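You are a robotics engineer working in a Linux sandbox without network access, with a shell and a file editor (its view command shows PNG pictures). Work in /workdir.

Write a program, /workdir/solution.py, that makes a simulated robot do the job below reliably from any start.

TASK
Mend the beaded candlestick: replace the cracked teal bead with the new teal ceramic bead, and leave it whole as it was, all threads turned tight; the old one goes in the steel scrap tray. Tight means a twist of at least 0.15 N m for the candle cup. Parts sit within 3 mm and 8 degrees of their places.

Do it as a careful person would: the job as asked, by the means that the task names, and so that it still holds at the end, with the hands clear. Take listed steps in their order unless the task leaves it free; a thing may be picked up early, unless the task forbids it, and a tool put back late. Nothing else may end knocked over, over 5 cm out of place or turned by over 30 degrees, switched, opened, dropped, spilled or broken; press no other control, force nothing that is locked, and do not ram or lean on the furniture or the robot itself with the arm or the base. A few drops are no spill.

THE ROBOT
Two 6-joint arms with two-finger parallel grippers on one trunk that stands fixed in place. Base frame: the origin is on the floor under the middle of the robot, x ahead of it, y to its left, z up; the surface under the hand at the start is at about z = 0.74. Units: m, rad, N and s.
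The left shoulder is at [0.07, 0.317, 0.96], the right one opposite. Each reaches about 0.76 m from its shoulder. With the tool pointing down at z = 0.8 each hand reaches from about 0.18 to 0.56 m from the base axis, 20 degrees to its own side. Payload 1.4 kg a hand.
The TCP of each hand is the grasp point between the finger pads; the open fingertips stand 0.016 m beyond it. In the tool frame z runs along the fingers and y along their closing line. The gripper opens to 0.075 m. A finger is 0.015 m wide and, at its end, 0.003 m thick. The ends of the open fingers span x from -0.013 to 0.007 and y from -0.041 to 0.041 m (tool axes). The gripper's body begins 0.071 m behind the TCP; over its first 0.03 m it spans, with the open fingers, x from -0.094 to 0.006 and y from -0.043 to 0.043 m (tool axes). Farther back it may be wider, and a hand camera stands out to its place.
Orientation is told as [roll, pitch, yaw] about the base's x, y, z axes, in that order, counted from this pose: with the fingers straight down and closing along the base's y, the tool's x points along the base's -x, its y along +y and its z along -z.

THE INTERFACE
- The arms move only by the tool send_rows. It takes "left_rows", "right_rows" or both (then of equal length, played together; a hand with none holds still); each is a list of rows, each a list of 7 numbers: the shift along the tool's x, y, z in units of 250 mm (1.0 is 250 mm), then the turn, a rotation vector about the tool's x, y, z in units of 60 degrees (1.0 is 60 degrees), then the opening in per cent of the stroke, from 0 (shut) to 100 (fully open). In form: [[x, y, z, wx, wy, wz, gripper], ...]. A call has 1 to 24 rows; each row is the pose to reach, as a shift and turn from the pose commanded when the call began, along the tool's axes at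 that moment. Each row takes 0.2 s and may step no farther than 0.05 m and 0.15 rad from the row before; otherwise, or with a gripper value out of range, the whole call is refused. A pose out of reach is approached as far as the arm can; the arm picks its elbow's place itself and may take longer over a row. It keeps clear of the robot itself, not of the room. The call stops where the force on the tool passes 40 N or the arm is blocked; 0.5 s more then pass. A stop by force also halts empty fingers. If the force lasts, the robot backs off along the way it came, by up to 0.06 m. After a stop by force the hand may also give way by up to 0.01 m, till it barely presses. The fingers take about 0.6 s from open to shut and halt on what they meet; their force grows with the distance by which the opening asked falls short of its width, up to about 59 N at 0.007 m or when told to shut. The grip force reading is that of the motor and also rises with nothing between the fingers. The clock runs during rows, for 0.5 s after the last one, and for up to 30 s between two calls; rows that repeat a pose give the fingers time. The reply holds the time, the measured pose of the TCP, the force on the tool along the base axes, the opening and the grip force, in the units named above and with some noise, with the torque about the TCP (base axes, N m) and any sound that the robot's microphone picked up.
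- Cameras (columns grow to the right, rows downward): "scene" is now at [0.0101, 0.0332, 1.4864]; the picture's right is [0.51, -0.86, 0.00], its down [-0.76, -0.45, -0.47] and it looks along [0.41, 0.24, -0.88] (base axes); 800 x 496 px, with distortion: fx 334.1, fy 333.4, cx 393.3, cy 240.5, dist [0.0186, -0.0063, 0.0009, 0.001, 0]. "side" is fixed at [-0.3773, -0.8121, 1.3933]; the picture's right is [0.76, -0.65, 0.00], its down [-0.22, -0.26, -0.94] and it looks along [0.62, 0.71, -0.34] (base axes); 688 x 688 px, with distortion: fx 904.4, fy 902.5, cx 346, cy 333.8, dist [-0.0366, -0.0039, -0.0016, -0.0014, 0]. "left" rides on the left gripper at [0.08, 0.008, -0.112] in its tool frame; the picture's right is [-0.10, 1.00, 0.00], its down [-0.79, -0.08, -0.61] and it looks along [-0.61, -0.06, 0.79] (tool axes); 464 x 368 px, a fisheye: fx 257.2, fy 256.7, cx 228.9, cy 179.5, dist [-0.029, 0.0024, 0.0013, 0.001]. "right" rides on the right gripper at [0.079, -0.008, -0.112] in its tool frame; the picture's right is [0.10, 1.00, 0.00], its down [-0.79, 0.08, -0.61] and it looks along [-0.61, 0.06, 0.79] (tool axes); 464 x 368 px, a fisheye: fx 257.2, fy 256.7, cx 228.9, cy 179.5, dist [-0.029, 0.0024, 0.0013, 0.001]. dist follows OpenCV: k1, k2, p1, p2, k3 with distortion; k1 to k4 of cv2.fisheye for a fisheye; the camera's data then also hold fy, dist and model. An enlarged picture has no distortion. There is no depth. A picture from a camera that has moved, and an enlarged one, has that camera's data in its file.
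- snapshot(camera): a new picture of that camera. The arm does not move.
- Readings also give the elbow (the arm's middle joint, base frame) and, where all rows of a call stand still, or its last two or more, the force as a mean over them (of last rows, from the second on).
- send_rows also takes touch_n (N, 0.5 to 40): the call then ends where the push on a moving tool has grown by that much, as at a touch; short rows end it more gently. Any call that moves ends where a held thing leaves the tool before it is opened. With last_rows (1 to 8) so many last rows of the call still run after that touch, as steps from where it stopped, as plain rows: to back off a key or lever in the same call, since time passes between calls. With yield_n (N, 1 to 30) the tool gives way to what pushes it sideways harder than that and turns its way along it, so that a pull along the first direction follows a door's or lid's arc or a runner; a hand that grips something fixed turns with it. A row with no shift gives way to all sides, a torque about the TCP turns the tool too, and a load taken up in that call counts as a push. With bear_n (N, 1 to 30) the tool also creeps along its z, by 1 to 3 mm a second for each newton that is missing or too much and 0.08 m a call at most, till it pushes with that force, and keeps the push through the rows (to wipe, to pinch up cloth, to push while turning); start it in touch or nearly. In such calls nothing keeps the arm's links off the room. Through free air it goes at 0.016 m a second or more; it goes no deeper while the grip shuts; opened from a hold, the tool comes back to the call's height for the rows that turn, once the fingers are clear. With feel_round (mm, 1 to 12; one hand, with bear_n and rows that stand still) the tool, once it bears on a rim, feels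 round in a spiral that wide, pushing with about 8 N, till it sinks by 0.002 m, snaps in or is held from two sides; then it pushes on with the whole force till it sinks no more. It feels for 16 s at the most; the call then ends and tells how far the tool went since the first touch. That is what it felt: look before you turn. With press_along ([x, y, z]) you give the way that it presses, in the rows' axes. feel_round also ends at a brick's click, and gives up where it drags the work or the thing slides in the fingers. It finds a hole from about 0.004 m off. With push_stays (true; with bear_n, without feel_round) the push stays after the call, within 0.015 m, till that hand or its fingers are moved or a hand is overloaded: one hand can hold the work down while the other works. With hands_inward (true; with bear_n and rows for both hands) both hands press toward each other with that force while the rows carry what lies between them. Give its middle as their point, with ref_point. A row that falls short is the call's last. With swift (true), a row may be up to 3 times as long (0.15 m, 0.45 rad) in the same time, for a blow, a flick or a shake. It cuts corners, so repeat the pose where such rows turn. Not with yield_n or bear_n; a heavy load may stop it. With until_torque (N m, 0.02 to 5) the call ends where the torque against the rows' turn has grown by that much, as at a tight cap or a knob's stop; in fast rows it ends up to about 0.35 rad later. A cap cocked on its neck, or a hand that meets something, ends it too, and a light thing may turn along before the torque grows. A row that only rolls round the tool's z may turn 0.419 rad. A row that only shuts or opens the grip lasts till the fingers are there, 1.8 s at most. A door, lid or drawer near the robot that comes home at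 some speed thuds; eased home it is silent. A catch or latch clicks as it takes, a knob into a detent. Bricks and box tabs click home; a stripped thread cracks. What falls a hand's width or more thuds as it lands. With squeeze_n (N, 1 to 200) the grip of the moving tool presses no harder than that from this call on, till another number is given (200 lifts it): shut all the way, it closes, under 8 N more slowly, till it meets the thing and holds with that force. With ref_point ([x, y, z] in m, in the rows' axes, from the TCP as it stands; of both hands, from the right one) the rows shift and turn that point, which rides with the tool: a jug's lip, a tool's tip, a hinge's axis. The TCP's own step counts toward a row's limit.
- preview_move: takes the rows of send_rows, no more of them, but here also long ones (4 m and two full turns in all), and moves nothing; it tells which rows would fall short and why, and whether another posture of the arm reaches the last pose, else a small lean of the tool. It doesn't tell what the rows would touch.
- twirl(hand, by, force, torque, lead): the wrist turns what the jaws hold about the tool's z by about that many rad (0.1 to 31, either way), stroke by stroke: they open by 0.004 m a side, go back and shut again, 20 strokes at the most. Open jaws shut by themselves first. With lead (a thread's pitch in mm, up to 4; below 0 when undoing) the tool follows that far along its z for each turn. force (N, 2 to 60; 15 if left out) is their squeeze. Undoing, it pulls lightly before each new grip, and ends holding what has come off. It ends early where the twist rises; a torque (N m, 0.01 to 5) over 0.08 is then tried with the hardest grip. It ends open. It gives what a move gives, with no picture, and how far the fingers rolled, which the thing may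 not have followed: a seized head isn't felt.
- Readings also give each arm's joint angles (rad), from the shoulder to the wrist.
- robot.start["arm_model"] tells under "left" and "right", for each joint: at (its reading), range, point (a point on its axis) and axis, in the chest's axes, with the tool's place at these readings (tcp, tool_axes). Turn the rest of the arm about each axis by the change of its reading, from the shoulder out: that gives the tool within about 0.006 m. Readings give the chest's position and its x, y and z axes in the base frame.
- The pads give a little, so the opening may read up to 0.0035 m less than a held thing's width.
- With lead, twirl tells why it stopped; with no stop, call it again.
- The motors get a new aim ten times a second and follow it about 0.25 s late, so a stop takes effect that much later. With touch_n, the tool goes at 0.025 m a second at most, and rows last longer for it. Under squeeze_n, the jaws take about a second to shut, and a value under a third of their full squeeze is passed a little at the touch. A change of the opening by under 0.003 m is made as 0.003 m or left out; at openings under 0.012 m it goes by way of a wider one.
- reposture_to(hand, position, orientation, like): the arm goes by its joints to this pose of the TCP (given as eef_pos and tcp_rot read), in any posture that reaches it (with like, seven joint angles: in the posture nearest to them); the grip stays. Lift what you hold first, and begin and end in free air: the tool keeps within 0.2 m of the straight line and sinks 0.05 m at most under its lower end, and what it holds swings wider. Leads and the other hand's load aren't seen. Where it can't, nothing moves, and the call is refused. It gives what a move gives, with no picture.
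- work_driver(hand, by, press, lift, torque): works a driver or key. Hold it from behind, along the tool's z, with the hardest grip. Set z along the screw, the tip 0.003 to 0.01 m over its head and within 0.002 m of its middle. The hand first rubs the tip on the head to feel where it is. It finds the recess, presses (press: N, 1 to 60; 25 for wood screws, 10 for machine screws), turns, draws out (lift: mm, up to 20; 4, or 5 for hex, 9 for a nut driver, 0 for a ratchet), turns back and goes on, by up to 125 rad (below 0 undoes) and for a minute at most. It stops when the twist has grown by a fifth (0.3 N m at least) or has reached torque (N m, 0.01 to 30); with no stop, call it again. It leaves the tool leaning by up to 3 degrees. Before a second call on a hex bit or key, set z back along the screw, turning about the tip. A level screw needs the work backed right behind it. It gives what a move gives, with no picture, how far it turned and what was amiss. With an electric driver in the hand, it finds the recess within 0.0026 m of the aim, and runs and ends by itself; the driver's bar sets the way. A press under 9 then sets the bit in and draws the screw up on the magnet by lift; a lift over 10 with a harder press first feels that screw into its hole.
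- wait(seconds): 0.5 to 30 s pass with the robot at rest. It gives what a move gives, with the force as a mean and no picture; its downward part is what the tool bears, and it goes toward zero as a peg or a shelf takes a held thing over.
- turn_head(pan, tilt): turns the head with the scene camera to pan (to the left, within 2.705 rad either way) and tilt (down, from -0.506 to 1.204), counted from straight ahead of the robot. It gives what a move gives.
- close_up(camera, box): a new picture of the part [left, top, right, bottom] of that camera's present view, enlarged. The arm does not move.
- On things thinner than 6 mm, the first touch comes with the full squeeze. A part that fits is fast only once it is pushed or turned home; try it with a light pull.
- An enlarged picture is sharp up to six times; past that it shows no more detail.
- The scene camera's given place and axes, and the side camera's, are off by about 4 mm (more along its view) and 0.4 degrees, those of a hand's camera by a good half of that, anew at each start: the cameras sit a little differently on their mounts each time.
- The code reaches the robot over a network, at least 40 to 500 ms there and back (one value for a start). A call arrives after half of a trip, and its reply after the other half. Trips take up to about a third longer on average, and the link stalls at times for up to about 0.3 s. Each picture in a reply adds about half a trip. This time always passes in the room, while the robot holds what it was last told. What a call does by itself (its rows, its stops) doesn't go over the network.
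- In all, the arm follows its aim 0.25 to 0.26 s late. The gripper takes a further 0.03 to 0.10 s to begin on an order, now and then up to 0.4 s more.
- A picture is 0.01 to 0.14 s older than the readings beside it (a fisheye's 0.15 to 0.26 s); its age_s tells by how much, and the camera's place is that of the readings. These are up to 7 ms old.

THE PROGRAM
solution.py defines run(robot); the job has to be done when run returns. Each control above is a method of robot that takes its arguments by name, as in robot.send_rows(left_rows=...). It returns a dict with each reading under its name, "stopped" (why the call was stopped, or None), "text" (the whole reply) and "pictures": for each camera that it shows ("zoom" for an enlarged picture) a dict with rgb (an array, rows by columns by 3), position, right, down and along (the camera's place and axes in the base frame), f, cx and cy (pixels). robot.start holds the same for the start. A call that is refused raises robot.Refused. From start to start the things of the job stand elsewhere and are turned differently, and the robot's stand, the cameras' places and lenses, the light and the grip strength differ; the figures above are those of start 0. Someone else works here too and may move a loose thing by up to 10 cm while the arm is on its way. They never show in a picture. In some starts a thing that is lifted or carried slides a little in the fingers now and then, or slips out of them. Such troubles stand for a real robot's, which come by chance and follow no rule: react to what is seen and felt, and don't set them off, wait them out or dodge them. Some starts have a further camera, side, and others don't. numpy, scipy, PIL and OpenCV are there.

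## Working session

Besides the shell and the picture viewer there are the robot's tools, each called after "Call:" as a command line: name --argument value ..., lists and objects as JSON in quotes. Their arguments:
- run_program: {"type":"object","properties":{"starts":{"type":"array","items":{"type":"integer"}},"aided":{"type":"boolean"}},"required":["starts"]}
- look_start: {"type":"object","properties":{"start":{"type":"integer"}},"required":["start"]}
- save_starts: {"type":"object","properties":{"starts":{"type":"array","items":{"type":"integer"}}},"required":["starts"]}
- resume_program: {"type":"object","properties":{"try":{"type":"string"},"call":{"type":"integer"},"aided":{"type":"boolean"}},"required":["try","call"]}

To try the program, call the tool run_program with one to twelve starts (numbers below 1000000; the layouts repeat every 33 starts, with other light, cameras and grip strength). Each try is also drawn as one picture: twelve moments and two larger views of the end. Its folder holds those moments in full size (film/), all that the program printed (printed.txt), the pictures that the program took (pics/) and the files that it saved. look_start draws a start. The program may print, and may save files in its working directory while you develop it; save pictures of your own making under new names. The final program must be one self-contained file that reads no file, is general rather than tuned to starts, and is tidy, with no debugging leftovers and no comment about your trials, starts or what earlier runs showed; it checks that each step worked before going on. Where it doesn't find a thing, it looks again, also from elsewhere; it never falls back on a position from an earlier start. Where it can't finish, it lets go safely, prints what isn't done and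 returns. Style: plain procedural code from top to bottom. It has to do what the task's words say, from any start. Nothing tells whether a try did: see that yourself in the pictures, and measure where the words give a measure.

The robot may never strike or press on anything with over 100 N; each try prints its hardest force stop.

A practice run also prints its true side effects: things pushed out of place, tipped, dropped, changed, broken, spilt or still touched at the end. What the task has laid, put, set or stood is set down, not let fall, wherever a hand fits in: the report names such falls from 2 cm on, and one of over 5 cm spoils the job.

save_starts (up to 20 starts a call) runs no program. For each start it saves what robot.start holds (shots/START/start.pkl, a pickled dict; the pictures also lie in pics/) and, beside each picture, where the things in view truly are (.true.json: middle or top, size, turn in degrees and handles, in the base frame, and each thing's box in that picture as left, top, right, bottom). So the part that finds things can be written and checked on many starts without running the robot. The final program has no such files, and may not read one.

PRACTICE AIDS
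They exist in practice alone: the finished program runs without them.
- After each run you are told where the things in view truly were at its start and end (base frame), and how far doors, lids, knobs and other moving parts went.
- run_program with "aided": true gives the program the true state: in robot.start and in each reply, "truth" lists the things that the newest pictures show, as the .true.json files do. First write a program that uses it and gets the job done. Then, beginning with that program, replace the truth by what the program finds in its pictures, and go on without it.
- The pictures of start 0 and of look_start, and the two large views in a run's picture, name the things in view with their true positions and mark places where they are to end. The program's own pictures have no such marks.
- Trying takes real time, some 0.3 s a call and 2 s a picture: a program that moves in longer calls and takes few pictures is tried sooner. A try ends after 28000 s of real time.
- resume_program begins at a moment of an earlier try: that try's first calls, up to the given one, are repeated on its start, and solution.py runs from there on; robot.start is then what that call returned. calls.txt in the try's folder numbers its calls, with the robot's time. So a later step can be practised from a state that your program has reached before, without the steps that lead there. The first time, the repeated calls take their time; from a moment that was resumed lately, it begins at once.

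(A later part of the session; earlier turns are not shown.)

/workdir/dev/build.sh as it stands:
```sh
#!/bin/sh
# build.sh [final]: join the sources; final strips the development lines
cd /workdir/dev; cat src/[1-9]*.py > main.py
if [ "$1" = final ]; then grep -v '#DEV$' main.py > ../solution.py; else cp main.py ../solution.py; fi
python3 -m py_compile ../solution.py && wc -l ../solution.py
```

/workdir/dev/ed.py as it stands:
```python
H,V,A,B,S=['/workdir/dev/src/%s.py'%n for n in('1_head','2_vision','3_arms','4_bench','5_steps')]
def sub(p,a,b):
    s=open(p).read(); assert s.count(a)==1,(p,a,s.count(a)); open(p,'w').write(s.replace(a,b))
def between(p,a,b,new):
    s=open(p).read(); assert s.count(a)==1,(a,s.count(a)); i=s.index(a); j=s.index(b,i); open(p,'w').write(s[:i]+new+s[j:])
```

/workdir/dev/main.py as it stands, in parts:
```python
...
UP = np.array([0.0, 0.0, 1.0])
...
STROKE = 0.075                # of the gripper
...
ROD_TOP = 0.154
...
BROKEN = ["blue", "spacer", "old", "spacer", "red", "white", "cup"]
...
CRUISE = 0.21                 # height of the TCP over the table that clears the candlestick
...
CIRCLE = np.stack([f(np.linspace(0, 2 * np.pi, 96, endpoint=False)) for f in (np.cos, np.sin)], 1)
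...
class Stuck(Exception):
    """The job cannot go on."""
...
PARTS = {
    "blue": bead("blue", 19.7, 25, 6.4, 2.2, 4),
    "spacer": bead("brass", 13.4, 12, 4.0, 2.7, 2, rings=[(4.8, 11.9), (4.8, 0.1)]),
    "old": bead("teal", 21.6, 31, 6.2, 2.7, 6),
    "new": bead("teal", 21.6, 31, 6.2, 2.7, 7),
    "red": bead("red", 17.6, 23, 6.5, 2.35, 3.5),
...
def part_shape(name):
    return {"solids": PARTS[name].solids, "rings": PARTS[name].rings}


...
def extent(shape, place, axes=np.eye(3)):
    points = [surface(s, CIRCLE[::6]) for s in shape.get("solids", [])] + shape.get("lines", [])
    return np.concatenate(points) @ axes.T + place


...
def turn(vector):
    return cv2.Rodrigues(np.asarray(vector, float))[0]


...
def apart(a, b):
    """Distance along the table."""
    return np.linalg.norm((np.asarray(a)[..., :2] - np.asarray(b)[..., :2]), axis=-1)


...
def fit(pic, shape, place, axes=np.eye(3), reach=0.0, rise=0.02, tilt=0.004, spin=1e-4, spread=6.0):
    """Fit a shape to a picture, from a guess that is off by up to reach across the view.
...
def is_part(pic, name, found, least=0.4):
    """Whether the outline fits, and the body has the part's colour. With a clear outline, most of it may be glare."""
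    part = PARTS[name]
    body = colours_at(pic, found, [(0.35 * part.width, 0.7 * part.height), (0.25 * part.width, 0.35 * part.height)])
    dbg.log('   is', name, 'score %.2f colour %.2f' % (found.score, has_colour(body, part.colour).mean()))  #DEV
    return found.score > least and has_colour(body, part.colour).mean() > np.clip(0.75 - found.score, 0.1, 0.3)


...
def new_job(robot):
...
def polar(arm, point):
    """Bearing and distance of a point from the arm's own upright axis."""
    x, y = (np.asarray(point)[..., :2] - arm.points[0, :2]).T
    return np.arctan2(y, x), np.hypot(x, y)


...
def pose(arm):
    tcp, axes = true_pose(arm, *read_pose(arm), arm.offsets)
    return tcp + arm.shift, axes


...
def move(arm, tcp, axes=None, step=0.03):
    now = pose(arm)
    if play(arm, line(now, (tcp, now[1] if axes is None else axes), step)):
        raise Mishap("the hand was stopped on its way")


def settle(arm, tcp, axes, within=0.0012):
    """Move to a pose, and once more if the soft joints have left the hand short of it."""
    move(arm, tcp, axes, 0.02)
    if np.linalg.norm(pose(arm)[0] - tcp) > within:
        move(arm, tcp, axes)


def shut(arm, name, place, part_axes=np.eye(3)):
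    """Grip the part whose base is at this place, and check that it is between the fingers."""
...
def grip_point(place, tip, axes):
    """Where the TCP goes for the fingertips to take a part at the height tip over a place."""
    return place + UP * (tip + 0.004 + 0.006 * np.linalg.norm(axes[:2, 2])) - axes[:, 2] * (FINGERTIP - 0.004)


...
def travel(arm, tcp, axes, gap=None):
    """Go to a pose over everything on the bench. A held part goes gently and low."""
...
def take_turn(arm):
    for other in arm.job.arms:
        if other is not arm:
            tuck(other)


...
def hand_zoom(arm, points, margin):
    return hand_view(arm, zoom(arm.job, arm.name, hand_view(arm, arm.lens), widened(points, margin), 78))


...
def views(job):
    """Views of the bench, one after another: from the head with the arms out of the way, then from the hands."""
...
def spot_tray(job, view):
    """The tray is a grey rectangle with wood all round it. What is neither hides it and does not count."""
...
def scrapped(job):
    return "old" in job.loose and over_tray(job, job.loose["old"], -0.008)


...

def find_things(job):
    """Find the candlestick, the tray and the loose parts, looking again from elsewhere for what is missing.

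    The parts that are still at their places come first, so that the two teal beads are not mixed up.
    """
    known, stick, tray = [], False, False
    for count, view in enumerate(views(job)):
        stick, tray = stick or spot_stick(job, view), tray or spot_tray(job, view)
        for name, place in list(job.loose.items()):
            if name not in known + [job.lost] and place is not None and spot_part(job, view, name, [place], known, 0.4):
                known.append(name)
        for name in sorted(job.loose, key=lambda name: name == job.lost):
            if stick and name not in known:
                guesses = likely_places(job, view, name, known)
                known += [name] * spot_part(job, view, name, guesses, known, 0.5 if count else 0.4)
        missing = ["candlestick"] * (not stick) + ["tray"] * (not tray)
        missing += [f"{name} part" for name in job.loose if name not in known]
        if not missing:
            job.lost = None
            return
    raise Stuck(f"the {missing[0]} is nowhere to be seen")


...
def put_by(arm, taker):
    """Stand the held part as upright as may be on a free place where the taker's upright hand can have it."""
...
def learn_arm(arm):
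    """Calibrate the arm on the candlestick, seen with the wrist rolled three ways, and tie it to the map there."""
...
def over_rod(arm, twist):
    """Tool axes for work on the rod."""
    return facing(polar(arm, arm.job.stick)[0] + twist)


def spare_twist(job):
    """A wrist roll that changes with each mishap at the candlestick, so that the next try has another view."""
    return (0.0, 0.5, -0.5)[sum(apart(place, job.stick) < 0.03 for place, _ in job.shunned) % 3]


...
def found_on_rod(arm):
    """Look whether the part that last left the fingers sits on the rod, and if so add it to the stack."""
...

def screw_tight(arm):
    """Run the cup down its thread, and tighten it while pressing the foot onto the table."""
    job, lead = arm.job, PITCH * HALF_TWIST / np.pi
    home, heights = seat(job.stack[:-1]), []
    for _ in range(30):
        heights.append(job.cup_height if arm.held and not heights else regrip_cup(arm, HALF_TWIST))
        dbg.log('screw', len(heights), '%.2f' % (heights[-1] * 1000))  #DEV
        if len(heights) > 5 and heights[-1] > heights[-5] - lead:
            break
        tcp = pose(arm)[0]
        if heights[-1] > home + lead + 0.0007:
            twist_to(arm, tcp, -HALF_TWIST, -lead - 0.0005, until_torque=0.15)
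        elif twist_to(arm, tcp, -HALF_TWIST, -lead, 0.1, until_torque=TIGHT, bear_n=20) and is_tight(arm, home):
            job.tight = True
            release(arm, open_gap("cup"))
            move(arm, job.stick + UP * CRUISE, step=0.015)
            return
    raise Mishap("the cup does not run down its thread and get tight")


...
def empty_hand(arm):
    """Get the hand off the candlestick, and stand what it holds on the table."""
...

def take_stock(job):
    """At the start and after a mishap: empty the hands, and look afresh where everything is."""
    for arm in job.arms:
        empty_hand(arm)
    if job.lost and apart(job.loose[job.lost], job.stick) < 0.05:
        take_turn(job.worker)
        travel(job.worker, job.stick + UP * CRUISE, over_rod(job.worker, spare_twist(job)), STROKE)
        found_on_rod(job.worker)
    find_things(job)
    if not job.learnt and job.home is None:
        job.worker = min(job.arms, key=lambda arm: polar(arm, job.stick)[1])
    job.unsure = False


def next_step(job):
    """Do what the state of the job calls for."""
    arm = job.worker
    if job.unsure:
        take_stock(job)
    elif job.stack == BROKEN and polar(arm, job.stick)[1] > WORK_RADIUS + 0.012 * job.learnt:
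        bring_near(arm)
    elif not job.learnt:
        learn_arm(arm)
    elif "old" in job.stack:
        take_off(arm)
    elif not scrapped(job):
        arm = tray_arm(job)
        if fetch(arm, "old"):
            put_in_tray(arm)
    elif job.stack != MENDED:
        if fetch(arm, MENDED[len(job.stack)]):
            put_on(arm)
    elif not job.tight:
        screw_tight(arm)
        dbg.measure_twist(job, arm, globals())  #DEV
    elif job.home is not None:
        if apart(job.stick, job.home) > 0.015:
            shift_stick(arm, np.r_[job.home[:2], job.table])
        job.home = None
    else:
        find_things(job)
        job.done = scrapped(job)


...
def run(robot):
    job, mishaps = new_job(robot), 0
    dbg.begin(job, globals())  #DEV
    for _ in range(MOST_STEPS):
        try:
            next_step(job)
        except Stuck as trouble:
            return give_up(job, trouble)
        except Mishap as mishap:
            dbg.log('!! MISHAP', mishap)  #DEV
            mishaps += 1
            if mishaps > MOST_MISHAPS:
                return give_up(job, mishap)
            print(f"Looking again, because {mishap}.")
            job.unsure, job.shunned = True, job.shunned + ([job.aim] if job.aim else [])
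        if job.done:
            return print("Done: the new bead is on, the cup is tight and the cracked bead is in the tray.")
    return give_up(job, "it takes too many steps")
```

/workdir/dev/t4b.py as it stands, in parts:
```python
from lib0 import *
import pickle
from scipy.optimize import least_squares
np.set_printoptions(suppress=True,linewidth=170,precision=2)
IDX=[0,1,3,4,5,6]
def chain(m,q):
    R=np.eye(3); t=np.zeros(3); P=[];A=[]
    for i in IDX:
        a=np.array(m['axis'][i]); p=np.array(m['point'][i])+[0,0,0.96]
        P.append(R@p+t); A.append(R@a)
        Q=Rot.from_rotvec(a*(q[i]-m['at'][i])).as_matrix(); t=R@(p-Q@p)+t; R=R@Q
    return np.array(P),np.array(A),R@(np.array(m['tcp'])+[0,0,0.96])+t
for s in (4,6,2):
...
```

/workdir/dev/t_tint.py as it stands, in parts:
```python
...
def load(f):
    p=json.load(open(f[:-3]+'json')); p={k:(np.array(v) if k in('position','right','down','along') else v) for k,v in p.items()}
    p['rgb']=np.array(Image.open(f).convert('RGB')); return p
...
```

Call:
run_program --starts '[100,102,105,106,108,112,115,119,122,124,126,129]'

```text
start 100: the program ran to its end; ended at 574 s after 342 calls; force stops 0; side effects: none; picture: runs/036_start100/film.png
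truly, at the start (base frame, m): candlestick foot middle [0.382, 0.231, 0.817], turned -13.0 degrees; blue ceramic bead middle [0.382, 0.231, 0.774], turned -13.0 degrees; brass spacer middle [0.382, 0.231, 0.793], turned -13.0 degrees; teal ceramic bead middle [0.53, 0.34, 0.755], turned -110.0 degrees; brass spacer middle [0.382, 0.231, 0.836], turned -13.0 degrees; red melon bead middle [0.382, 0.231, 0.853], turned -13.0 degrees; white ceramic bead middle [0.382, 0.231, 0.874], turned -13.0 degrees; candle cup middle [0.382, 0.231, 0.902], turned -13.0 degrees; cracked teal bead middle [0.382, 0.231, 0.814], turned -13.0 degrees; w scrap tray top [0.49, 0.0, 0.744], turned -90.0 degrees; steel scrap tray middle [0.49, 0.0, 0.75], turned -90.0 degrees
truly, at the end (base frame, m): candlestick foot middle [0.382, 0.23, 0.817], turned -13.0 degrees; blue ceramic bead middle [0.382, 0.23, 0.774], turned -13.0 degrees; brass spacer middle [0.382, 0.23, 0.793], turned -13.0 degrees; teal ceramic bead middle [0.381, 0.23, 0.814], turned -151.0 degrees; brass spacer middle [0.382, 0.231, 0.836], turned -14.0 degrees; red melon bead middle [0.382, 0.23, 0.853], turned -13.0 degrees; white ceramic bead middle [0.381, 0.23, 0.874], turned -14.0 degrees; candle cup middle [0.382, 0.23, 0.902], turned 28.0 degrees; cracked teal bead middle [0.496, -0.007, 0.759], turned -35.0 degrees; w scrap tray top [0.49, 0.0, 0.744], turned -90.0 degrees
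Done: the new bead is on, the cup is tight and the cracked bead is in the tray.

start 102: the program ran to its end; ended at 664 s after 340 calls; force stops 0; side effects: none; picture: runs/036_start102/film.png
truly, at the start (base frame, m): candlestick foot middle [0.302, 0.135, 0.817], turned -96.0 degrees; blue ceramic bead middle [0.302, 0.135, 0.774], turned -96.0 degrees; brass spacer middle [0.302, 0.135, 0.793], turned -96.0 degrees; teal ceramic bead middle [0.468, 0.277, 0.755], turned 176.0 degrees; brass spacer middle [0.302, 0.135, 0.836], turned -96.0 degrees; red melon bead middle [0.302, 0.135, 0.853], turned -96.0 degrees; white ceramic bead middle [0.302, 0.135, 0.874], turned -96.0 degrees; candle cup middle [0.302, 0.135, 0.902], turned -96.0 degrees; cracked teal bead middle [0.302, 0.135, 0.814], turned -96.0 degrees; w scrap tray top [0.44, -0.1, 0.744], turned -90.0 degrees; steel scrap tray middle [0.44, -0.1, 0.75], turned -90.0 degrees; leaflet middle [0.659, 0.124, 0.873], turned -82.0 degrees; pack of steel rods middle [0.825, -0.28, 0.77], turned -87.0 degrees
truly, at the end (base frame, m): candlestick foot middle [0.301, 0.133, 0.817], turned -93.0 degrees; blue ceramic bead middle [0.301, 0.133, 0.774], turned -93.0 degrees; brass spacer middle [0.301, 0.133, 0.793], turned -93.0 degrees; teal ceramic bead middle [0.301, 0.133, 0.814], turned -150.0 degrees; brass spacer middle [0.302, 0.133, 0.836], turned -92.0 degrees; red melon bead middle [0.302, 0.132, 0.853], turned -94.0 degrees; white ceramic bead middle [0.301, 0.133, 0.874], turned -95.0 degrees; candle cup middle [0.301, 0.133, 0.902], turned -57.0 degrees; cracked teal bead middle [0.45, -0.099, 0.759], turned -81.0 degrees; w scrap tray top [0.44, -0.1,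 0.744], turned -90.0 degrees
Done: the new bead is on, the cup is tight and the cracked bead is in the tray.

start 105: the program ran to its end; ended at 336 s after 201 calls; force stops 0; side effects: none; picture: runs/036_start105/film.png
truly, at the start (base frame, m): candlestick foot middle [0.411, 0.102, 0.817], turned -101.0 degrees; blue ceramic bead middle [0.411, 0.102, 0.774], turned -101.0 degrees; brass spacer middle [0.411, 0.102, 0.793], turned -101.0 degrees; teal ceramic bead middle [0.304, 0.103, 0.755], turned 142.0 degrees; brass spacer middle [0.411, 0.102, 0.836], turned -101.0 degrees; red melon bead middle [0.411, 0.102, 0.853], turned -101.0 degrees; white ceramic bead middle [0.411, 0.102, 0.874], turned -101.0 degrees; candle cup middle [0.411, 0.102, 0.902], turned -101.0 degrees; cracked teal bead middle [0.411, 0.102, 0.814], turned -101.0 degrees; w scrap tray top [0.44, -0.15, 0.744], turned -90.0 degrees; steel scrap tray middle [0.44, -0.15, 0.75], turned -90.0 degrees; leaflet middle [0.69, 0.171, 0.873], turned -86.0 degrees
truly, at the end (base frame, m): candlestick foot middle [0.407, 0.138, 0.817], turned -99.0 degrees; blue ceramic bead middle [0.407, 0.138, 0.774], turned -99.0 degrees; brass spacer middle [0.407, 0.138, 0.793], turned -99.0 degrees; teal ceramic bead middle [0.304, 0.103, 0.755], turned 142.0 degrees; brass spacer middle [0.407, 0.138, 0.836], turned -99.0 degrees; red melon bead middle [0.408, 0.138, 0.853], turned -70.0 degrees; white ceramic bead middle [0.362, 0.025, 0.749], turned -117.0 degrees; candle cup middle [0.392, 0.247, 0.759], turned -89.0 degrees; cracked teal bead middle [0.407, 0.138, 0.814], turned -99.0 degrees; w scrap tray top [0.44, -0.15, 0.744], turned -90.0 degrees
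Looking again, because the red part slipped out of the fingers.
Looking again, because the fingers missed the spacer part.
Not done, because the red part is nowhere to be seen: the cracked bead is not in the tray, the candlestick is not rebuilt with the new bead, the cup is not tight.

start 106: the program ran to its end; ended at 603 s after 359 calls; force stops 0; side effects: none; picture: runs/036_start106/film.png
truly, at the start (base frame, m): candlestick foot middle [0.547, 0.19, 0.817], turned -42.0 degrees; blue ceramic bead middle [0.547, 0.19, 0.774], turned -42.0 degrees; brass spacer middle [0.547, 0.19, 0.793], turned -42.0 degrees; teal ceramic bead middle [0.385, 0.101, 0.755], turned -94.0 degrees; brass spacer middle [0.547, 0.19, 0.836], turned -42.0 degrees; red melon bead middle [0.547, 0.19, 0.853], turned -42.0 degrees; white ceramic bead middle [0.547, 0.19, 0.874], turned -42.0 degrees; candle cup middle [0.547, 0.19, 0.902], turned -42.0 degrees; cracked teal bead middle [0.547, 0.19, 0.814], turned -42.0 degrees; w scrap tray top [0.518, -0.039, 0.744], turned -35.0 degrees; steel scrap tray middle [0.518, -0.039, 0.75], turned -35.0 degrees
truly, at the end (base frame, m): candlestick foot middle [0.541, 0.19, 0.817], turned -39.0 degrees; blue ceramic bead middle [0.541, 0.19, 0.774], turned -39.0 degrees; brass spacer middle [0.541, 0.19, 0.793], turned -39.0 degrees; teal ceramic bead middle [0.541, 0.189, 0.814], turned -74.0 degrees; brass spacer middle [0.542, 0.189, 0.836], turned -40.0 degrees; red melon bead middle [0.541, 0.19, 0.853], turned -62.0 degrees; white ceramic bead middle [0.542, 0.19, 0.874], turned -40.0 degrees; candle cup middle [0.541, 0.19, 0.902], turned -7.0 degrees; cracked teal bead middle [0.527, -0.053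, 0.759], turned -89.0 degrees; w scrap tray top [0.518, -0.039, 0.744], turned -35.0 degrees
Done: the new bead is on, the cup is tight and the cracked bead is in the tray.

start 108: the program ran to its end; ended at 798 s after 387 calls; force stops 0; side effects: none; picture: runs/036_start108/film.png
truly, at the start (base frame, m): candlestick foot middle [0.449, 0.007, 0.817], turned -13.0 degrees; blue ceramic bead middle [0.449, 0.007, 0.774], turned -13.0 degrees; brass spacer middle [0.449, 0.007, 0.793], turned -13.0 degrees; teal ceramic bead middle [0.411, 0.162, 0.755], turned -55.0 degrees; brass spacer middle [0.449, 0.007, 0.836], turned -13.0 degrees; red melon bead middle [0.449, 0.007, 0.853], turned -13.0 degrees; white ceramic bead middle [0.449, 0.007, 0.874], turned -13.0 degrees; candle cup middle [0.449, 0.007, 0.902], turned -13.0 degrees; cracked teal bead middle [0.449, 0.007, 0.814], turned -13.0 degrees; w scrap tray top [0.49, -0.2, 0.744], turned -90.0 degrees; steel scrap tray middle [0.49, -0.2, 0.75], turned -90.0 degrees
truly, at the end (base frame, m): candlestick foot middle [0.443, 0.005, 0.817], turned -15.0 degrees; blue ceramic bead middle [0.443, 0.005, 0.774], turned -15.0 degrees; brass spacer middle [0.443, 0.005, 0.793], turned -16.0 degrees; teal ceramic bead middle [0.442, 0.006, 0.814], turned -101.0 degrees; brass spacer middle [0.442, 0.006, 0.836], turned -16.0 degrees; red melon bead middle [0.442, 0.006, 0.853], turned -17.0 degrees; white ceramic bead middle [0.442, 0.006, 0.874], turned -16.0 degrees; candle cup middle [0.443, 0.005, 0.902], turned 29.0 degrees; cracked teal bead middle [0.493, -0.192, 0.759], turned -125.0 degrees; w scrap tray top [0.49, -0.2, 0.744], turned -90.0 degrees
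Done: the new bead is on, the cup is tight and the cracked bead is in the tray.

start 112: the program ran to its end; ended at 714 s after 381 calls; force stops 0; side effects: none; picture: runs/036_start112/film.png
truly, at the start (base frame, m): candlestick foot middle [0.542, 0.15, 0.817], turned -53.0 degrees; blue ceramic bead middle [0.542, 0.15, 0.774], turned -53.0 degrees; brass spacer middle [0.542, 0.15, 0.793], turned -53.0 degrees; teal ceramic bead middle [0.488, 0.427, 0.755], turned -25.0 degrees; brass spacer middle [0.542, 0.15, 0.836], turned -53.0 degrees; red melon bead middle [0.542, 0.15, 0.853], turned -53.0 degrees; white ceramic bead middle [0.542, 0.15, 0.874], turned -53.0 degrees; candle cup middle [0.542, 0.15, 0.902], turned -53.0 degrees; cracked teal bead middle [0.542, 0.15, 0.814], turned -53.0 degrees; w scrap tray top [0.54, -0.05, 0.744], turned -90.0 degrees; steel scrap tray middle [0.54, -0.05, 0.75], turned -90.0 degrees
truly, at the end (base frame, m): candlestick foot middle [0.538, 0.15, 0.817], turned -54.0 degrees; blue ceramic bead middle [0.538, 0.15, 0.774], turned -54.0 degrees; brass spacer middle [0.538, 0.15, 0.793], turned -54.0 degrees; teal ceramic bead middle [0.538, 0.15, 0.814], turned -107.0 degrees; brass spacer middle [0.539, 0.151, 0.836], turned -54.0 degrees; red melon bead middle [0.539, 0.15, 0.853], turned -55.0 degrees; white ceramic bead middle [0.538, 0.151, 0.874], turned -55.0 degrees; candle cup middle [0.538, 0.15, 0.902], turned -21.0 degrees; cracked teal bead middle [0.534, -0.036, 0.759], turned -69.0 degrees; w scrap tray top [0.54, -0.05, 0.744], turned -90.0 degrees
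Looking again, because the cup part slipped out of the fingers.
Done: the new bead is on, the cup is tight and the cracked bead is in the tray.

start 115: the program ran to its end; ended at 664 s after 339 calls; force stops 0; side effects: none; picture: runs/036_start115/film.png
truly, at the start (base frame, m): candlestick foot middle [0.357, -0.089, 0.817], turned -119.0 degrees; blue ceramic bead middle [0.357, -0.089, 0.774], turned -119.0 degrees; brass spacer middle [0.357, -0.089, 0.793], turned -119.0 degrees; teal ceramic bead middle [0.441, 0.03, 0.755], turned 21.0 degrees; brass spacer middle [0.357, -0.089, 0.836], turned -119.0 degrees; red melon bead middle [0.357, -0.089, 0.853], turned -119.0 degrees; white ceramic bead middle [0.357, -0.089, 0.874], turned -119.0 degrees; candle cup middle [0.357, -0.089, 0.902], turned -119.0 degrees; cracked teal bead middle [0.357, -0.089, 0.814], turned -119.0 degrees; w scrap tray top [0.276, -0.347, 0.744], turned -135.0 degrees; steel scrap tray middle [0.276, -0.347, 0.75], turned -135.0 degrees; leaflet middle [0.601, -0.23, 0.873], turned -146.0 degrees
truly, at the end (base frame, m): candlestick foot middle [0.356, -0.089, 0.817], turned -120.0 degrees; blue ceramic bead middle [0.356, -0.089, 0.774], turned -120.0 degrees; brass spacer middle [0.356, -0.089, 0.793], turned -120.0 degrees; teal ceramic bead middle [0.355, -0.088, 0.814], turned 102.0 degrees; brass spacer middle [0.356, -0.088, 0.836], turned -121.0 degrees; red melon bead middle [0.356, -0.089, 0.853], turned -122.0 degrees; white ceramic bead middle [0.356, -0.089, 0.874], turned -143.0 degrees; candle cup middle [0.356, -0.089, 0.902], turned -69.0 degrees; cracked teal bead middle [0.275, -0.349, 0.759], turned 147.0 degrees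; w scrap tray top [0.276, -0.347, 0.744], turned -135.0 degrees; steel scrap tray middle [0.276, -0.347, 0.75], turned -135.0 degrees; pack of steel rods middle [0.421, -0.746, 0.77], turned -132.0 degrees
Done: the new bead is on, the cup is tight and the cracked bead is in the tray.

start 119: the program ran to its end; ended at 637 s after 374 calls; force stops 0; side effects: none; picture: runs/036_start119/film.png
truly, at the start (base frame, m): candlestick foot middle [0.544, 0.265, 0.817], turned -66.0 degrees; blue ceramic bead middle [0.544, 0.265, 0.774], turned -66.0 degrees; brass spacer middle [0.544, 0.265, 0.793], turned -66.0 degrees; teal ceramic bead middle [0.409, 0.345, 0.755], turned -75.0 degrees; brass spacer middle [0.544, 0.265, 0.836], turned -66.0 degrees; red melon bead middle [0.544, 0.265, 0.853], turned -66.0 degrees; white ceramic bead middle [0.544, 0.265, 0.874], turned -66.0 degrees; candle cup middle [0.544, 0.265, 0.902], turned -66.0 degrees; cracked teal bead middle [0.544, 0.265, 0.814], turned -66.0 degrees; w scrap tray top [0.54, 0.0, 0.744], turned -90.0 degrees; steel scrap tray middle [0.54, 0.0, 0.75], turned -90.0 degrees
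truly, at the end (base frame, m): candlestick foot middle [0.541, 0.268, 0.817], turned -64.0 degrees; blue ceramic bead middle [0.541, 0.268, 0.774], turned -64.0 degrees; brass spacer middle [0.541, 0.268, 0.793], turned -64.0 degrees; teal ceramic bead middle [0.541, 0.268, 0.814], turned -94.0 degrees; brass spacer middle [0.542, 0.267, 0.836], turned -63.0 degrees; red melon bead middle [0.54, 0.267, 0.853], turned -63.0 degrees; white ceramic bead middle [0.541, 0.268, 0.874], turned -65.0 degrees; candle cup middle [0.541, 0.268, 0.902], turned -33.0 degrees; cracked teal bead middle [0.55, -0.01, 0.759], turned -79.0 degrees; w scrap tray top [0.54, 0.0, 0.744], turned -90.0 degrees
Done: the new bead is on, the cup is tight and the cracked bead is in the tray.

start 122: the program ran to its end; ended at 793 s after 360 calls; force stops 0; side effects: none; picture: runs/036_start122/film.png
truly, at the start (base frame, m): candlestick foot middle [0.479, 0.369, 0.817], turned -107.0 degrees; blue ceramic bead middle [0.479, 0.369, 0.774], turned -107.0 degrees; brass spacer middle [0.479, 0.369, 0.793], turned -107.0 degrees; teal ceramic bead middle [0.509, 0.204, 0.755], turned -52.0 degrees; brass spacer middle [0.479, 0.369, 0.836], turned -107.0 degrees; red melon bead middle [0.479, 0.369, 0.853], turned -107.0 degrees; white ceramic bead middle [0.479, 0.369, 0.874], turned -107.0 degrees; candle cup middle [0.479, 0.369, 0.902], turned -107.0 degrees; cracked teal bead middle [0.479, 0.369, 0.814], turned -107.0 degrees; w scrap tray top [0.639, 0.214, 0.744], turned 80.0 degrees
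truly, at the end (base frame, m): candlestick foot middle [0.477, 0.373, 0.817], turned -105.0 degrees; blue ceramic bead middle [0.477, 0.373, 0.774], turned -105.0 degrees; brass spacer middle [0.477, 0.373, 0.793], turned -105.0 degrees; teal ceramic bead middle [0.477, 0.372, 0.814], turned -28.0 degrees; brass spacer middle [0.478, 0.373, 0.836], turned -106.0 degrees; red melon bead middle [0.477, 0.372, 0.853], turned -104.0 degrees; white ceramic bead middle [0.477, 0.373, 0.874], turned -105.0 degrees; candle cup middle [0.477, 0.373, 0.902], turned -63.0 degrees; cracked teal bead middle [0.646, 0.208, 0.759], turned -125.0 degrees; w scrap tray top [0.639, 0.214, 0.744], turned 80.0 degrees
Done: the new bead is on, the cup is tight and the cracked bead is in the tray.

start 124: the program ran to its end; ended at 717 s after 410 calls; force stops 0; side effects: none; picture: runs/036_start124/film.png
truly, at the start (base frame, m): candlestick foot middle [0.454, -0.085, 0.817], turned -74.0 degrees; blue ceramic bead middle [0.454, -0.085, 0.774], turned -74.0 degrees; brass spacer middle [0.454, -0.085, 0.793], turned -74.0 degrees; teal ceramic bead middle [0.529, 0.11, 0.755], turned 150.0 degrees; brass spacer middle [0.454, -0.085, 0.836], turned -74.0 degrees; red melon bead middle [0.454, -0.085, 0.853], turned -74.0 degrees; white ceramic bead middle [0.454, -0.085, 0.874], turned -74.0 degrees; candle cup middle [0.454, -0.085, 0.902], turned -74.0 degrees; cracked teal bead middle [0.454, -0.085, 0.814], turned -74.0 degrees; w scrap tray top [0.311, -0.311, 0.744], turned -135.0 degrees; steel scrap tray middle [0.311, -0.311, 0.75], turned -135.0 degrees; leaflet middle [0.665, -0.297, 0.873], turned -145.0 degrees
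truly, at the end (base frame, m): candlestick foot middle [0.454, -0.091, 0.817], turned -78.0 degrees; blue ceramic bead middle [0.454, -0.091, 0.774], turned -78.0 degrees; brass spacer middle [0.454, -0.091, 0.793], turned -78.0 degrees; teal ceramic bead middle [0.453, -0.091, 0.814], turned 47.0 degrees; brass spacer middle [0.454, -0.09, 0.836], turned -79.0 degrees; red melon bead middle [0.455, -0.091, 0.853], turned -79.0 degrees; white ceramic bead middle [0.454, -0.091, 0.874], turned -78.0 degrees; candle cup middle [0.454, -0.091, 0.902], turned -43.0 degrees; cracked teal bead middle [0.31, -0.313, 0.759], turned -150.0 degrees; w scrap tray top [0.311, -0.311, 0.744], turned -135.0 degrees; steel scrap tray middle [0.311, -0.311, 0.75], turned -135.0 degrees; pack of steel rods middle [0.456, -0.711, 0.77], turned -132.0 degrees
Done: the new bead is on, the cup is tight and the cracked bead is in the tray.

start 126: the program ran to its end; ended at 757 s after 411 calls; force stops 0; side effects: none; picture: runs/036_start126/film.png
truly, at the start (base frame, m): candlestick foot middle [0.458, -0.021, 0.817], turned -124.0 degrees; blue ceramic bead middle [0.458, -0.021, 0.774], turned -124.0 degrees; brass spacer middle [0.458, -0.021, 0.793], turned -124.0 degrees; teal ceramic bead middle [0.543, 0.127, 0.755], turned 44.0 degrees; brass spacer middle [0.458, -0.021, 0.836], turned -124.0 degrees; red melon bead middle [0.458, -0.021, 0.853], turned -124.0 degrees; white ceramic bead middle [0.458, -0.021, 0.874], turned -124.0 degrees; candle cup middle [0.458, -0.021, 0.902], turned -124.0 degrees; cracked teal bead middle [0.458, -0.021, 0.814], turned -124.0 degrees; w scrap tray top [0.54, -0.2, 0.744], turned -90.0 degrees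; steel scrap tray middle [0.54, -0.2, 0.75], turned -90.0 degrees
truly, at the end (base frame, m): candlestick foot middle [0.458, -0.026, 0.817], turned -120.0 degrees; blue ceramic bead middle [0.458, -0.026, 0.774], turned -120.0 degrees; brass spacer middle [0.458, -0.026, 0.793], turned -120.0 degrees; teal ceramic bead middle [0.457, -0.027, 0.814], turned 5.0 degrees; brass spacer middle [0.458, -0.027, 0.836], turned -121.0 degrees; red melon bead middle [0.458, -0.027, 0.853], turned -120.0 degrees; white ceramic bead middle [0.458, -0.027, 0.874], turned -120.0 degrees; candle cup middle [0.458, -0.026, 0.902], turned 113.0 degrees; cracked teal bead middle [0.536, -0.205, 0.759], turned -142.0 degrees; w scrap tray top [0.54, -0.2, 0.744], turned -90.0 degrees
Looking again, because the new part is not where it was.
Done: the new bead is on, the cup is tight and the cracked bead is in the tray.

start 129: the program ran to its end; ended at 666 s after 344 calls; force stops 0; side effects: none; picture: runs/036_start129/film.png
truly, at the start (base frame, m): candlestick foot middle [0.45, 0.218, 0.817], turned -106.0 degrees; blue ceramic bead middle [0.45, 0.218, 0.774], turned -106.0 degrees; brass spacer middle [0.45, 0.218, 0.793], turned -106.0 degrees; teal ceramic bead middle [0.421, 0.377, 0.755], turned 72.0 degrees; brass spacer middle [0.45, 0.218, 0.836], turned -106.0 degrees; red melon bead middle [0.45, 0.218, 0.853], turned -106.0 degrees; white ceramic bead middle [0.45, 0.218, 0.874], turned -106.0 degrees; candle cup middle [0.45, 0.218, 0.902], turned -106.0 degrees; cracked teal bead middle [0.45, 0.218, 0.814], turned -106.0 degrees; w scrap tray top [0.619, 0.173, 0.744], turned 93.0 degrees
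truly, at the end (base frame, m): candlestick foot middle [0.448, 0.216, 0.817], turned -105.0 degrees; blue ceramic bead middle [0.448, 0.216, 0.774], turned -105.0 degrees; brass spacer middle [0.448, 0.216, 0.793], turned -105.0 degrees; teal ceramic bead middle [0.448, 0.216, 0.814], turned 46.0 degrees; brass spacer middle [0.449, 0.215, 0.836], turned -105.0 degrees; red melon bead middle [0.449, 0.216, 0.853], turned -83.0 degrees; white ceramic bead middle [0.449, 0.215, 0.874], turned -106.0 degrees; candle cup middle [0.448, 0.216, 0.902], turned -66.0 degrees; cracked teal bead middle [0.613, 0.189, 0.759], turned -126.0 degrees; w scrap tray top [0.619, 0.173, 0.744], turned 93.0 degrees
Done: the new bead is on, the cup is tight and the cracked bead is in the tray.
```

```bash
cd /workdir; cp solution.py dev/final_v1.py; grep -n -i -E "left the tool|close_up|snapshot" runs/036_start105/calls.txt | sed -n '1,200p' | awk -F: '$1>118 && $1<165' | cut -c1-150; sed -n '118,165p' runs/036_start105/calls.txt | cut -c1-110 | head -20; ls runs/036_start105/pics | sed -n '50,110p' | grep png | tr '\n' ' '
```

```text
123:123 222.0 s close_up
129:129 230.2 s close_up
131:131 232.0 s close_up
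138:138 242.2 s close_up
141:141 248.7 s snapshot
142:142 249.4 s close_up
143:143 250.6 s close_up
144:144 251.8 s close_up
145:145 254.0 s close_up
146:146 255.1 s close_up
148:148 261.1 s close_up
150:150 263.1 s close_up
158:158 277.1 s snapshot
159:159 277.7 s close_up
160:160 278.9 s close_up
161:161 280.0 s close_up
162:162 282.2 s close_up
163:163 283.2 s close_up
164:164 284.3 s close_up
118 213.1 s close_up
119 214.0 s send_rows
120 215.6 s send_rows
121 217.4 s send_rows
122 221.5 s send_rows
123 222.0 s close_up
124 223.4 s send_rows
125 224.6 s send_rows
126 225.8 s send_rows
127 227.1 s send_rows
128 229.7 s send_rows
129 230.2 s close_up
130 231.5 s send_rows
131 232.0 s close_up
132 232.9 s send_rows
133 234.3 s send_rows
134 237.0 s send_rows
135 238.8 s send_rows
136 239.5 s send_rows
137 241.7 s send_rows
118_zoom.png 126_zoom.png 132_zoom.png 135_zoom.png 142_zoom.png 144_zoom.png 150_zoom.png 157_zoom.png 159_zoom.png 166_zoom.png 170_scene.png 171_zoom.png 172_zoom.png 173_zoom.png 174_zoom.png 175_zoom.png 177_zoom.png 180_zoom.png 189_scene.png 190_zoom.png 191_zoom.png 192_zoom.png 193_zoom.png 194_zoom.png 195_zoom.png 197_scene.png 198_zoom.png 199_zoom.png 201_scene.png 202_zoom.png 203_zoom.png 
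```

```bash
cd /workdir; cat dev/mont.py; P=runs/036_start105/pics; python3 dev/mont.py 4 400 $P/157_zoom.png $P/159_zoom.png $P/166_zoom.png $P/171_zoom.png $P/172_zoom.png $P/173_zoom.png $P/174_zoom.png $P/175_zoom.png $P/177_zoom.png $P/180_zoom.png $P/190_zoom.png $P/194_zoom.png
```

```text
import sys
from PIL import Image, ImageDraw
def mont(files,out,cols=3,w=None):
    ims=[Image.open(f).convert('RGB') for f in files]
    if w: ims=[i.resize((w,int(i.height*w/i.width)),Image.LANCZOS) for i in ims]
    W=max(i.width for i in ims);H=max(i.height for i in ims)
    rows=(len(ims)+cols-1)//cols
    m=Image.new('RGB',(W*min(cols,len(ims)),H*rows))
    for k,(i,f) in enumerate(zip(ims,files)):
        d=ImageDraw.Draw(i); d.rectangle([0,0,130,12],fill='black'); d.text((2,0),f.split('/')[-1],fill='yellow')
        m.paste(i,((k%cols)*W,(k//cols)*H))
    m.save(out)
if __name__=='__main__':
    mont(sys.argv[3:],'/workdir/dev/m.png',int(sys.argv[1]),int(sys.argv[2]) or None)
```

View /workdir/dev/m.png

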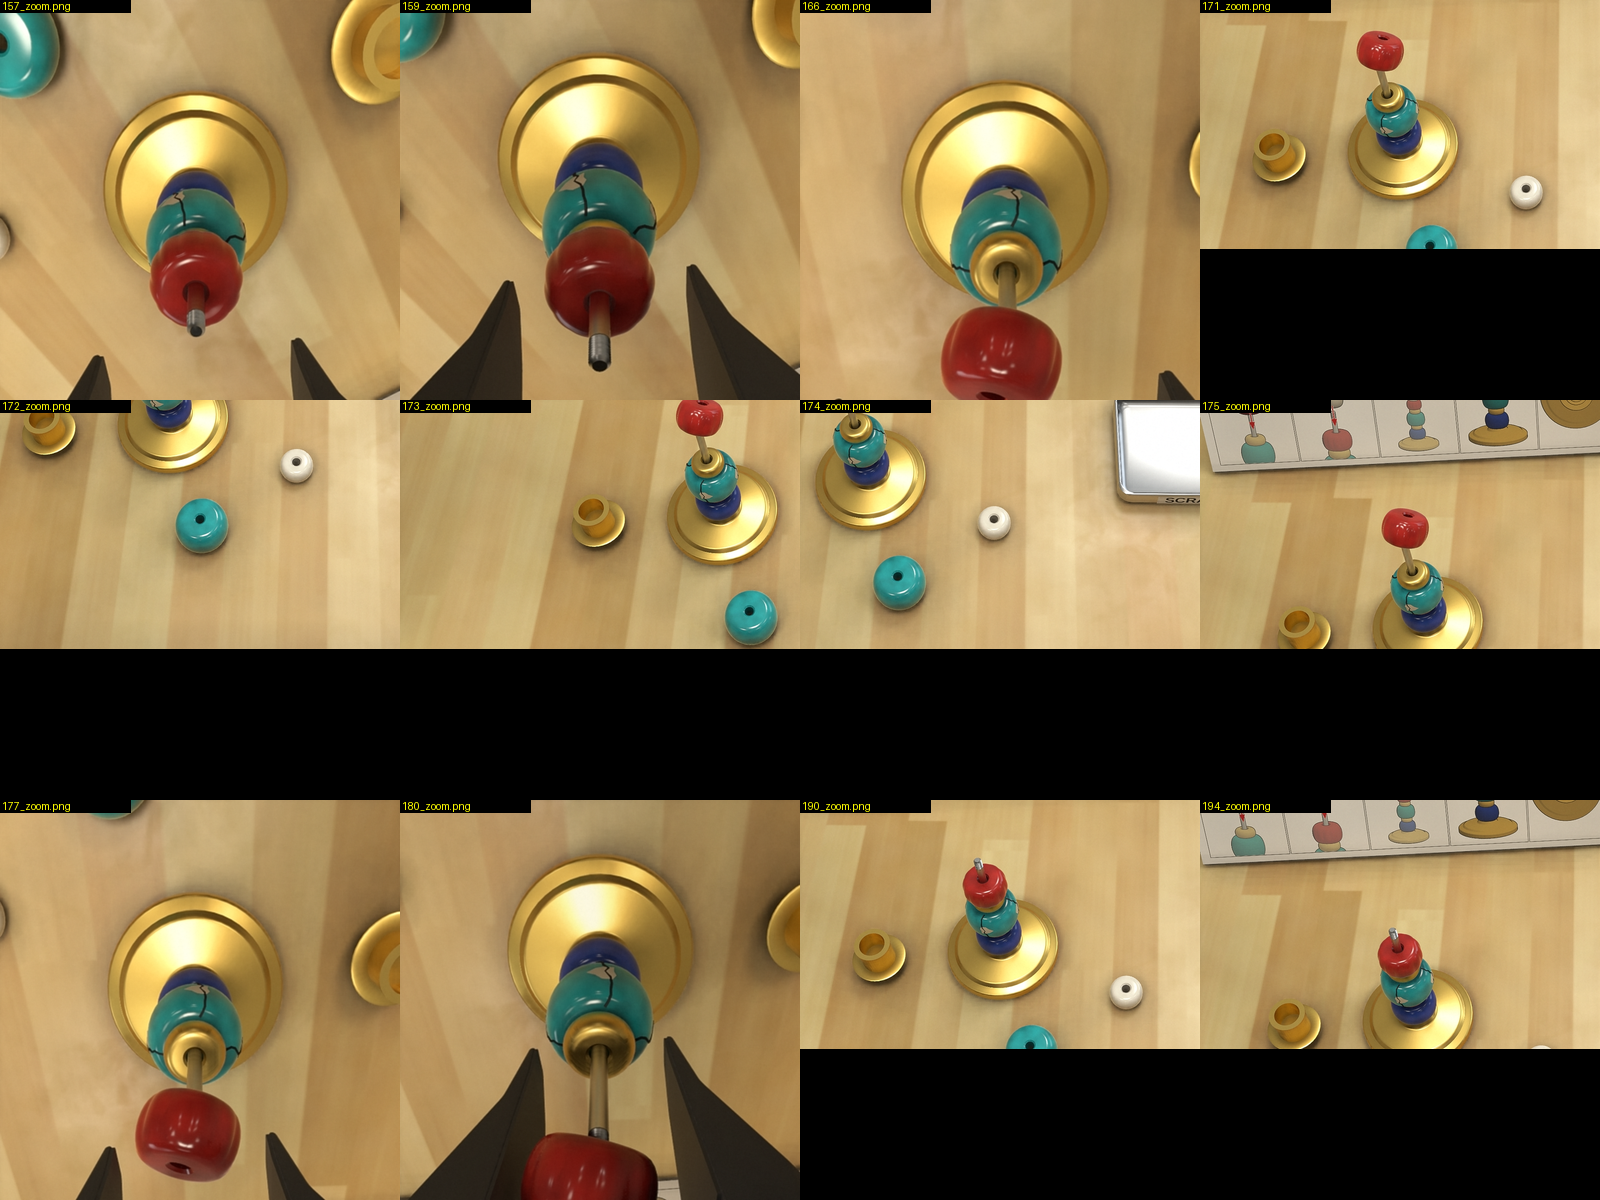

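```bash
cd /workdir/dev; cat > /tmp/e3.py <<'E'
import sys; sys.path.insert(0,'/workdir/dev')
from ed import *
sub(B,'''    """Find the candlestick, the tray and the loose parts, looking again from elsewhere for what is missing.

    The parts that are still at their places come first, so that the two teal beads are not mixed up.
''','''    """Find the candlestick, the tray and the loose parts, from one view after another. Returns what is missing.

    The parts that are still at their places come first, so that the two teal beads are not mixed up.
''')
sub(B,'''        missing = ["candlestick"] * (not stick) + ["tray"] * (not tray)
        missing += [f"{name} part" for name in job.loose if name not in known]
        if not missing:
            job.lost = None
            return
    raise Stuck(f"the {missing[0]} is nowhere to be seen")
''','''        missing = ["candlestick"] * (not stick) + ["tray"] * (not tray) + sorted(set(job.loose) - set(known))
        if not missing:
            break
    return missing
''')
sub(S,'''def screw_tight(arm):''','''def take_from_tip(arm):
    """If the lost part has caught askew on the tip of the rod, lift it off and stand it on the table."""
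    job, name = arm.job, arm.job.lost
    part, shape, tip = PARTS[name], part_shape(name), job.stick + UP * (ROD_TOP - 0.003)
    pic = hand_zoom(arm, extent(shape, tip), 0.02)
    fits = [fit(pic, shape, tip, turn([*slant, 0]), reach=0.008, rise=0.003, tilt=0.2, spread=12)
            for slant in [(0, 0), *(0.3 * CIRCLE[::16]), *(0.55 * CIRCLE[::8])]]
    found = max(fits, key=lambda found: found.score)
    dbg.log('   tip', name, np.round((found.place - tip) * 1000, 1), np.round(found.axes[:, 2], 2), sorted(np.round([f.score for f in fits], 2))[-5:])  #DEV
    if apart(found.place, tip) > 0.008 or not is_part(pic, name, found):
        return False
    slant = np.arctan2(found.axes[1, 2], found.axes[0, 2]) - polar(arm, tip)[0]
    axes = over_rod(arm, (slant + np.pi / 2) % np.pi - np.pi / 2)
    tcp = grip_point(found.place + found.axes[:, 2] * (part.tip + 0.004), -0.006, axes)
    move(arm, np.r_[tcp[:2], pose(arm)[0][2]], axes)
    settle(arm, tcp, axes)
    shut(arm, name, found.place, found.axes)
    del job.loose[name]
    job.lost = None
    move(arm, np.r_[tcp[:2], job.table + CRUISE - 0.005], step=0.012)
    put_by(arm, arm)
    return True


def search_rod(arm):
    """Look for the lost part on the rod. Returns whether it was there."""
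    take_turn(arm)
    travel(arm, arm.job.stick + UP * CRUISE, over_rod(arm, spare_twist(arm.job)), STROKE)
    return found_on_rod(arm) or take_from_tip(arm)


def screw_tight(arm):''')
between(S,'def take_stock(job):','def next_step','''def take_stock(job):
    """At the start, after a mishap and at the end: empty the hands, and look afresh where everything is."""
    for arm in job.arms:
        empty_hand(arm)
    if job.lost and apart(job.loose[job.lost], job.stick) < 0.05:
        search_rod(job.worker)
    missing = find_things(job)
    job.lost = missing[0] if missing and job.learnt and missing[0] in job.loose else None
    if missing and not (job.lost and search_rod(job.worker)):
        raise Stuck(f"the {missing[0]}{' part' * (missing[0] in PARTS)} is nowhere to be seen")
    if job.home is None and not job.learnt:
        job.worker = min(job.arms, key=lambda arm: polar(arm, job.stick)[1])
    job.unsure = bool(missing)


''')
sub(S,'''        find_things(job)
        job.done = scrapped(job)
''','''        take_stock(job)
        job.done = scrapped(job)
''')
E
python3 /tmp/e3.py; sh build.sh; python3 - <<'E'
s=open('/workdir/dev/main.py').read()
s=s.replace('''    job, mishaps = new_job(robot), 0
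''','''    import pickle
    st=pickle.load(open('/workdir/shots/105/start.pkl','rb')); st.update({k:v for k,v in robot.start.items() if k!='pictures'})
    class P:
        start=st
        def __getattr__(self,k): return getattr(robot,k)
    job, mishaps = new_job(P()), 0
    job.stack=BROKEN[:4]; job.worker=job.arms[0]; job.arms[0].gap=0.053; job.stick=np.array([.407,.138,.74])
    move(job.worker, np.r_[pose(job.worker)[0][:2], .955])
    v=next(views(job)); spot_tray(job,v); job.stick=np.array([.409,.138,.74]); learn_arm(job.worker)
    job.loose={'new':np.array([.304,.103,.74]),'cup':np.array([.392,.247,.74]),'white':np.array([.362,.025,.74]),'red':job.stick}; job.lost='red'
''')
open('/workdir/solution.py','w').write(s)
E
```

```text
1659 ../solution.py
```

Call:
save_starts --starts '[105]'

```text
shots/105: start.pkl, pics/000_scene.true.json, pics/000_right.true.json, pics/000_left.true.json, pics/000_side.true.json
```

Call:
resume_program --try "runs/036_start105" --call 135 --aided true

```text
start 105: the program crashed; ended at 253 s after 7 calls; force stops 0; side effects: none; picture: runs/038_start105/film.png
truly, at the start (base frame, m): candlestick foot middle [0.411, 0.102, 0.817], turned -101.0 degrees; blue ceramic bead middle [0.411, 0.102, 0.774], turned -101.0 degrees; brass spacer middle [0.411, 0.102, 0.793], turned -101.0 degrees; teal ceramic bead middle [0.304, 0.103, 0.755], turned 142.0 degrees; brass spacer middle [0.411, 0.102, 0.836], turned -101.0 degrees; red melon bead middle [0.411, 0.102, 0.853], turned -101.0 degrees; white ceramic bead middle [0.411, 0.102, 0.874], turned -101.0 degrees; candle cup middle [0.411, 0.102, 0.902], turned -101.0 degrees; cracked teal bead middle [0.411, 0.102, 0.814], turned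 -101.0 degrees; w scrap tray top [0.44, -0.15, 0.744], turned -90.0 degrees; steel scrap tray middle [0.44, -0.15, 0.75], turned -90.0 degrees; leaflet middle [0.69, 0.171, 0.873], turned -86.0 degrees
truly, at the end (base frame, m): candlestick foot middle [0.407, 0.138, 0.817], turned -99.0 degrees; blue ceramic bead middle [0.407, 0.138, 0.774], turned -99.0 degrees; brass spacer middle [0.407, 0.138, 0.793], turned -99.0 degrees; teal ceramic bead middle [0.304, 0.103, 0.755], turned 142.0 degrees; brass spacer middle [0.407, 0.138, 0.836], turned -99.0 degrees; red melon bead middle [0.413, 0.136, 0.898], turned -105.0 degrees; white ceramic bead middle [0.362, 0.025, 0.749], turned -117.0 degrees; candle cup middle [0.392, 0.247, 0.759], turned -89.0 degrees; cracked teal bead middle [0.407, 0.138, 0.814], turned -99.0 degrees; w scrap tray top [0.44, -0.15, 0.744], turned -90.0 degrees; leaflet middle [0.69, 0.171, 0.873], turned -86.0 degrees; steel scrap tray middle [0.44, -0.15, 0.75], turned -90.0 degrees
Traceback (most recent call last):
  File "solution.py", line 1651, in run
    v=next(views(job)); spot_tray(job,v); job.stick=np.array([.409,.138,.74]); learn_arm(job.worker)
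                                                                               ~~~~~~~~~^^^^^^^^^^^^
  File "solution.py", line 1304, in learn_arm
    pic, found = look_at_whole_stick(arm)
                 ~~~~~~~~~~~~~~~~~~~^^^^^
  File "solution.py", line 747, in look_at_whole_stick
    raise Mishap("the candlestick is not where it was")
<run_path>.Mishap: the candlestick is not where it was
```

```bash
cd /workdir; cut -c1-200 runs/038_start105/log.txt | grep -a -v TRUE | head -24; python3 dev/showfit.py 2>&1 | head -3; ls runs/038_start105/pics | grep png
```

```text
    #1 t240 l p[407.6 136.6 954.5] e[ 0.2 -0.8 -0.5] a0.1 y-28 F[-5  3 -2] Tz-0.01 g53.3/0   
    #2 t244 l p[ 150.9  530.4 1002.2] e[0.9 0.5 2.2] a0.5 y0 F[1 2 0] Tz-0.02 g53.3/0   
survey real 249 cpu 1
spot tray [ 438.7 -148.4  740. ] 90.0 1.00
    #5 t252 l p[406.  136.1 956.6] e[-3.  -1.9  1.6] a0.3 y-25 F[-6  3 -1] Tz0.06 g74.9/0   
tips [-7.  11.7 -0.6] 0.14
whole [397.9 149.9 735.6] [-0.15 -1.22] 0.07
whole [393.3 151.3 744.4] [ 1.01 -3.89] 0.08
whole [392.8 151.1 743.3] [ 4.03 -2.92] 0.08
whole [394.6 150.4 740.5] [ 4.31 -0.12] 0.07
whole [408.6 147.  739.2] [2.52 2.18] 0.07
whole [400.8 148.9 730.2] [-0.21  1.52] 0.07
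whole [401.  148.9 730.6] [-1.44  1.47] 0.07
whole [409.  147.  739.5] [-3.67 -0.6 ] 0.07
whole [391.  151.2 753. ] [-0.89 -2.34] 0.08
whole [394.  151.1 741.2] [ 1.8  -4.49] 0.07
whole [388.6 152.1 751.5] [ 7.4  -1.25] 0.07
whole [409.1 146.6 734.9] [4.62 1.67] 0.07
whole [395.8 150.  744.1] [3.27 5.01] 0.07
whole [419.8 145.2 743.3] [-5.23  4.1 ] 0.06
whole [400.6 149.4 734.9] [-4.35  1.69] 0.07
whole [410.5 147.  737.9] [-6.39 -2.15] 0.07
whole [394.1 151.1 743.2] [-1.61 -5.32] 0.08
Traceback (most recent call last):
  File "/workdir/dev/showfit.py", line 31, in <module>
    n=min(4,len(tiles)); tiles+=[np.zeros_like(tiles[0])]*(-len(tiles)%n)
169_scene.png
171_zoom.png
172_zoom.png
```

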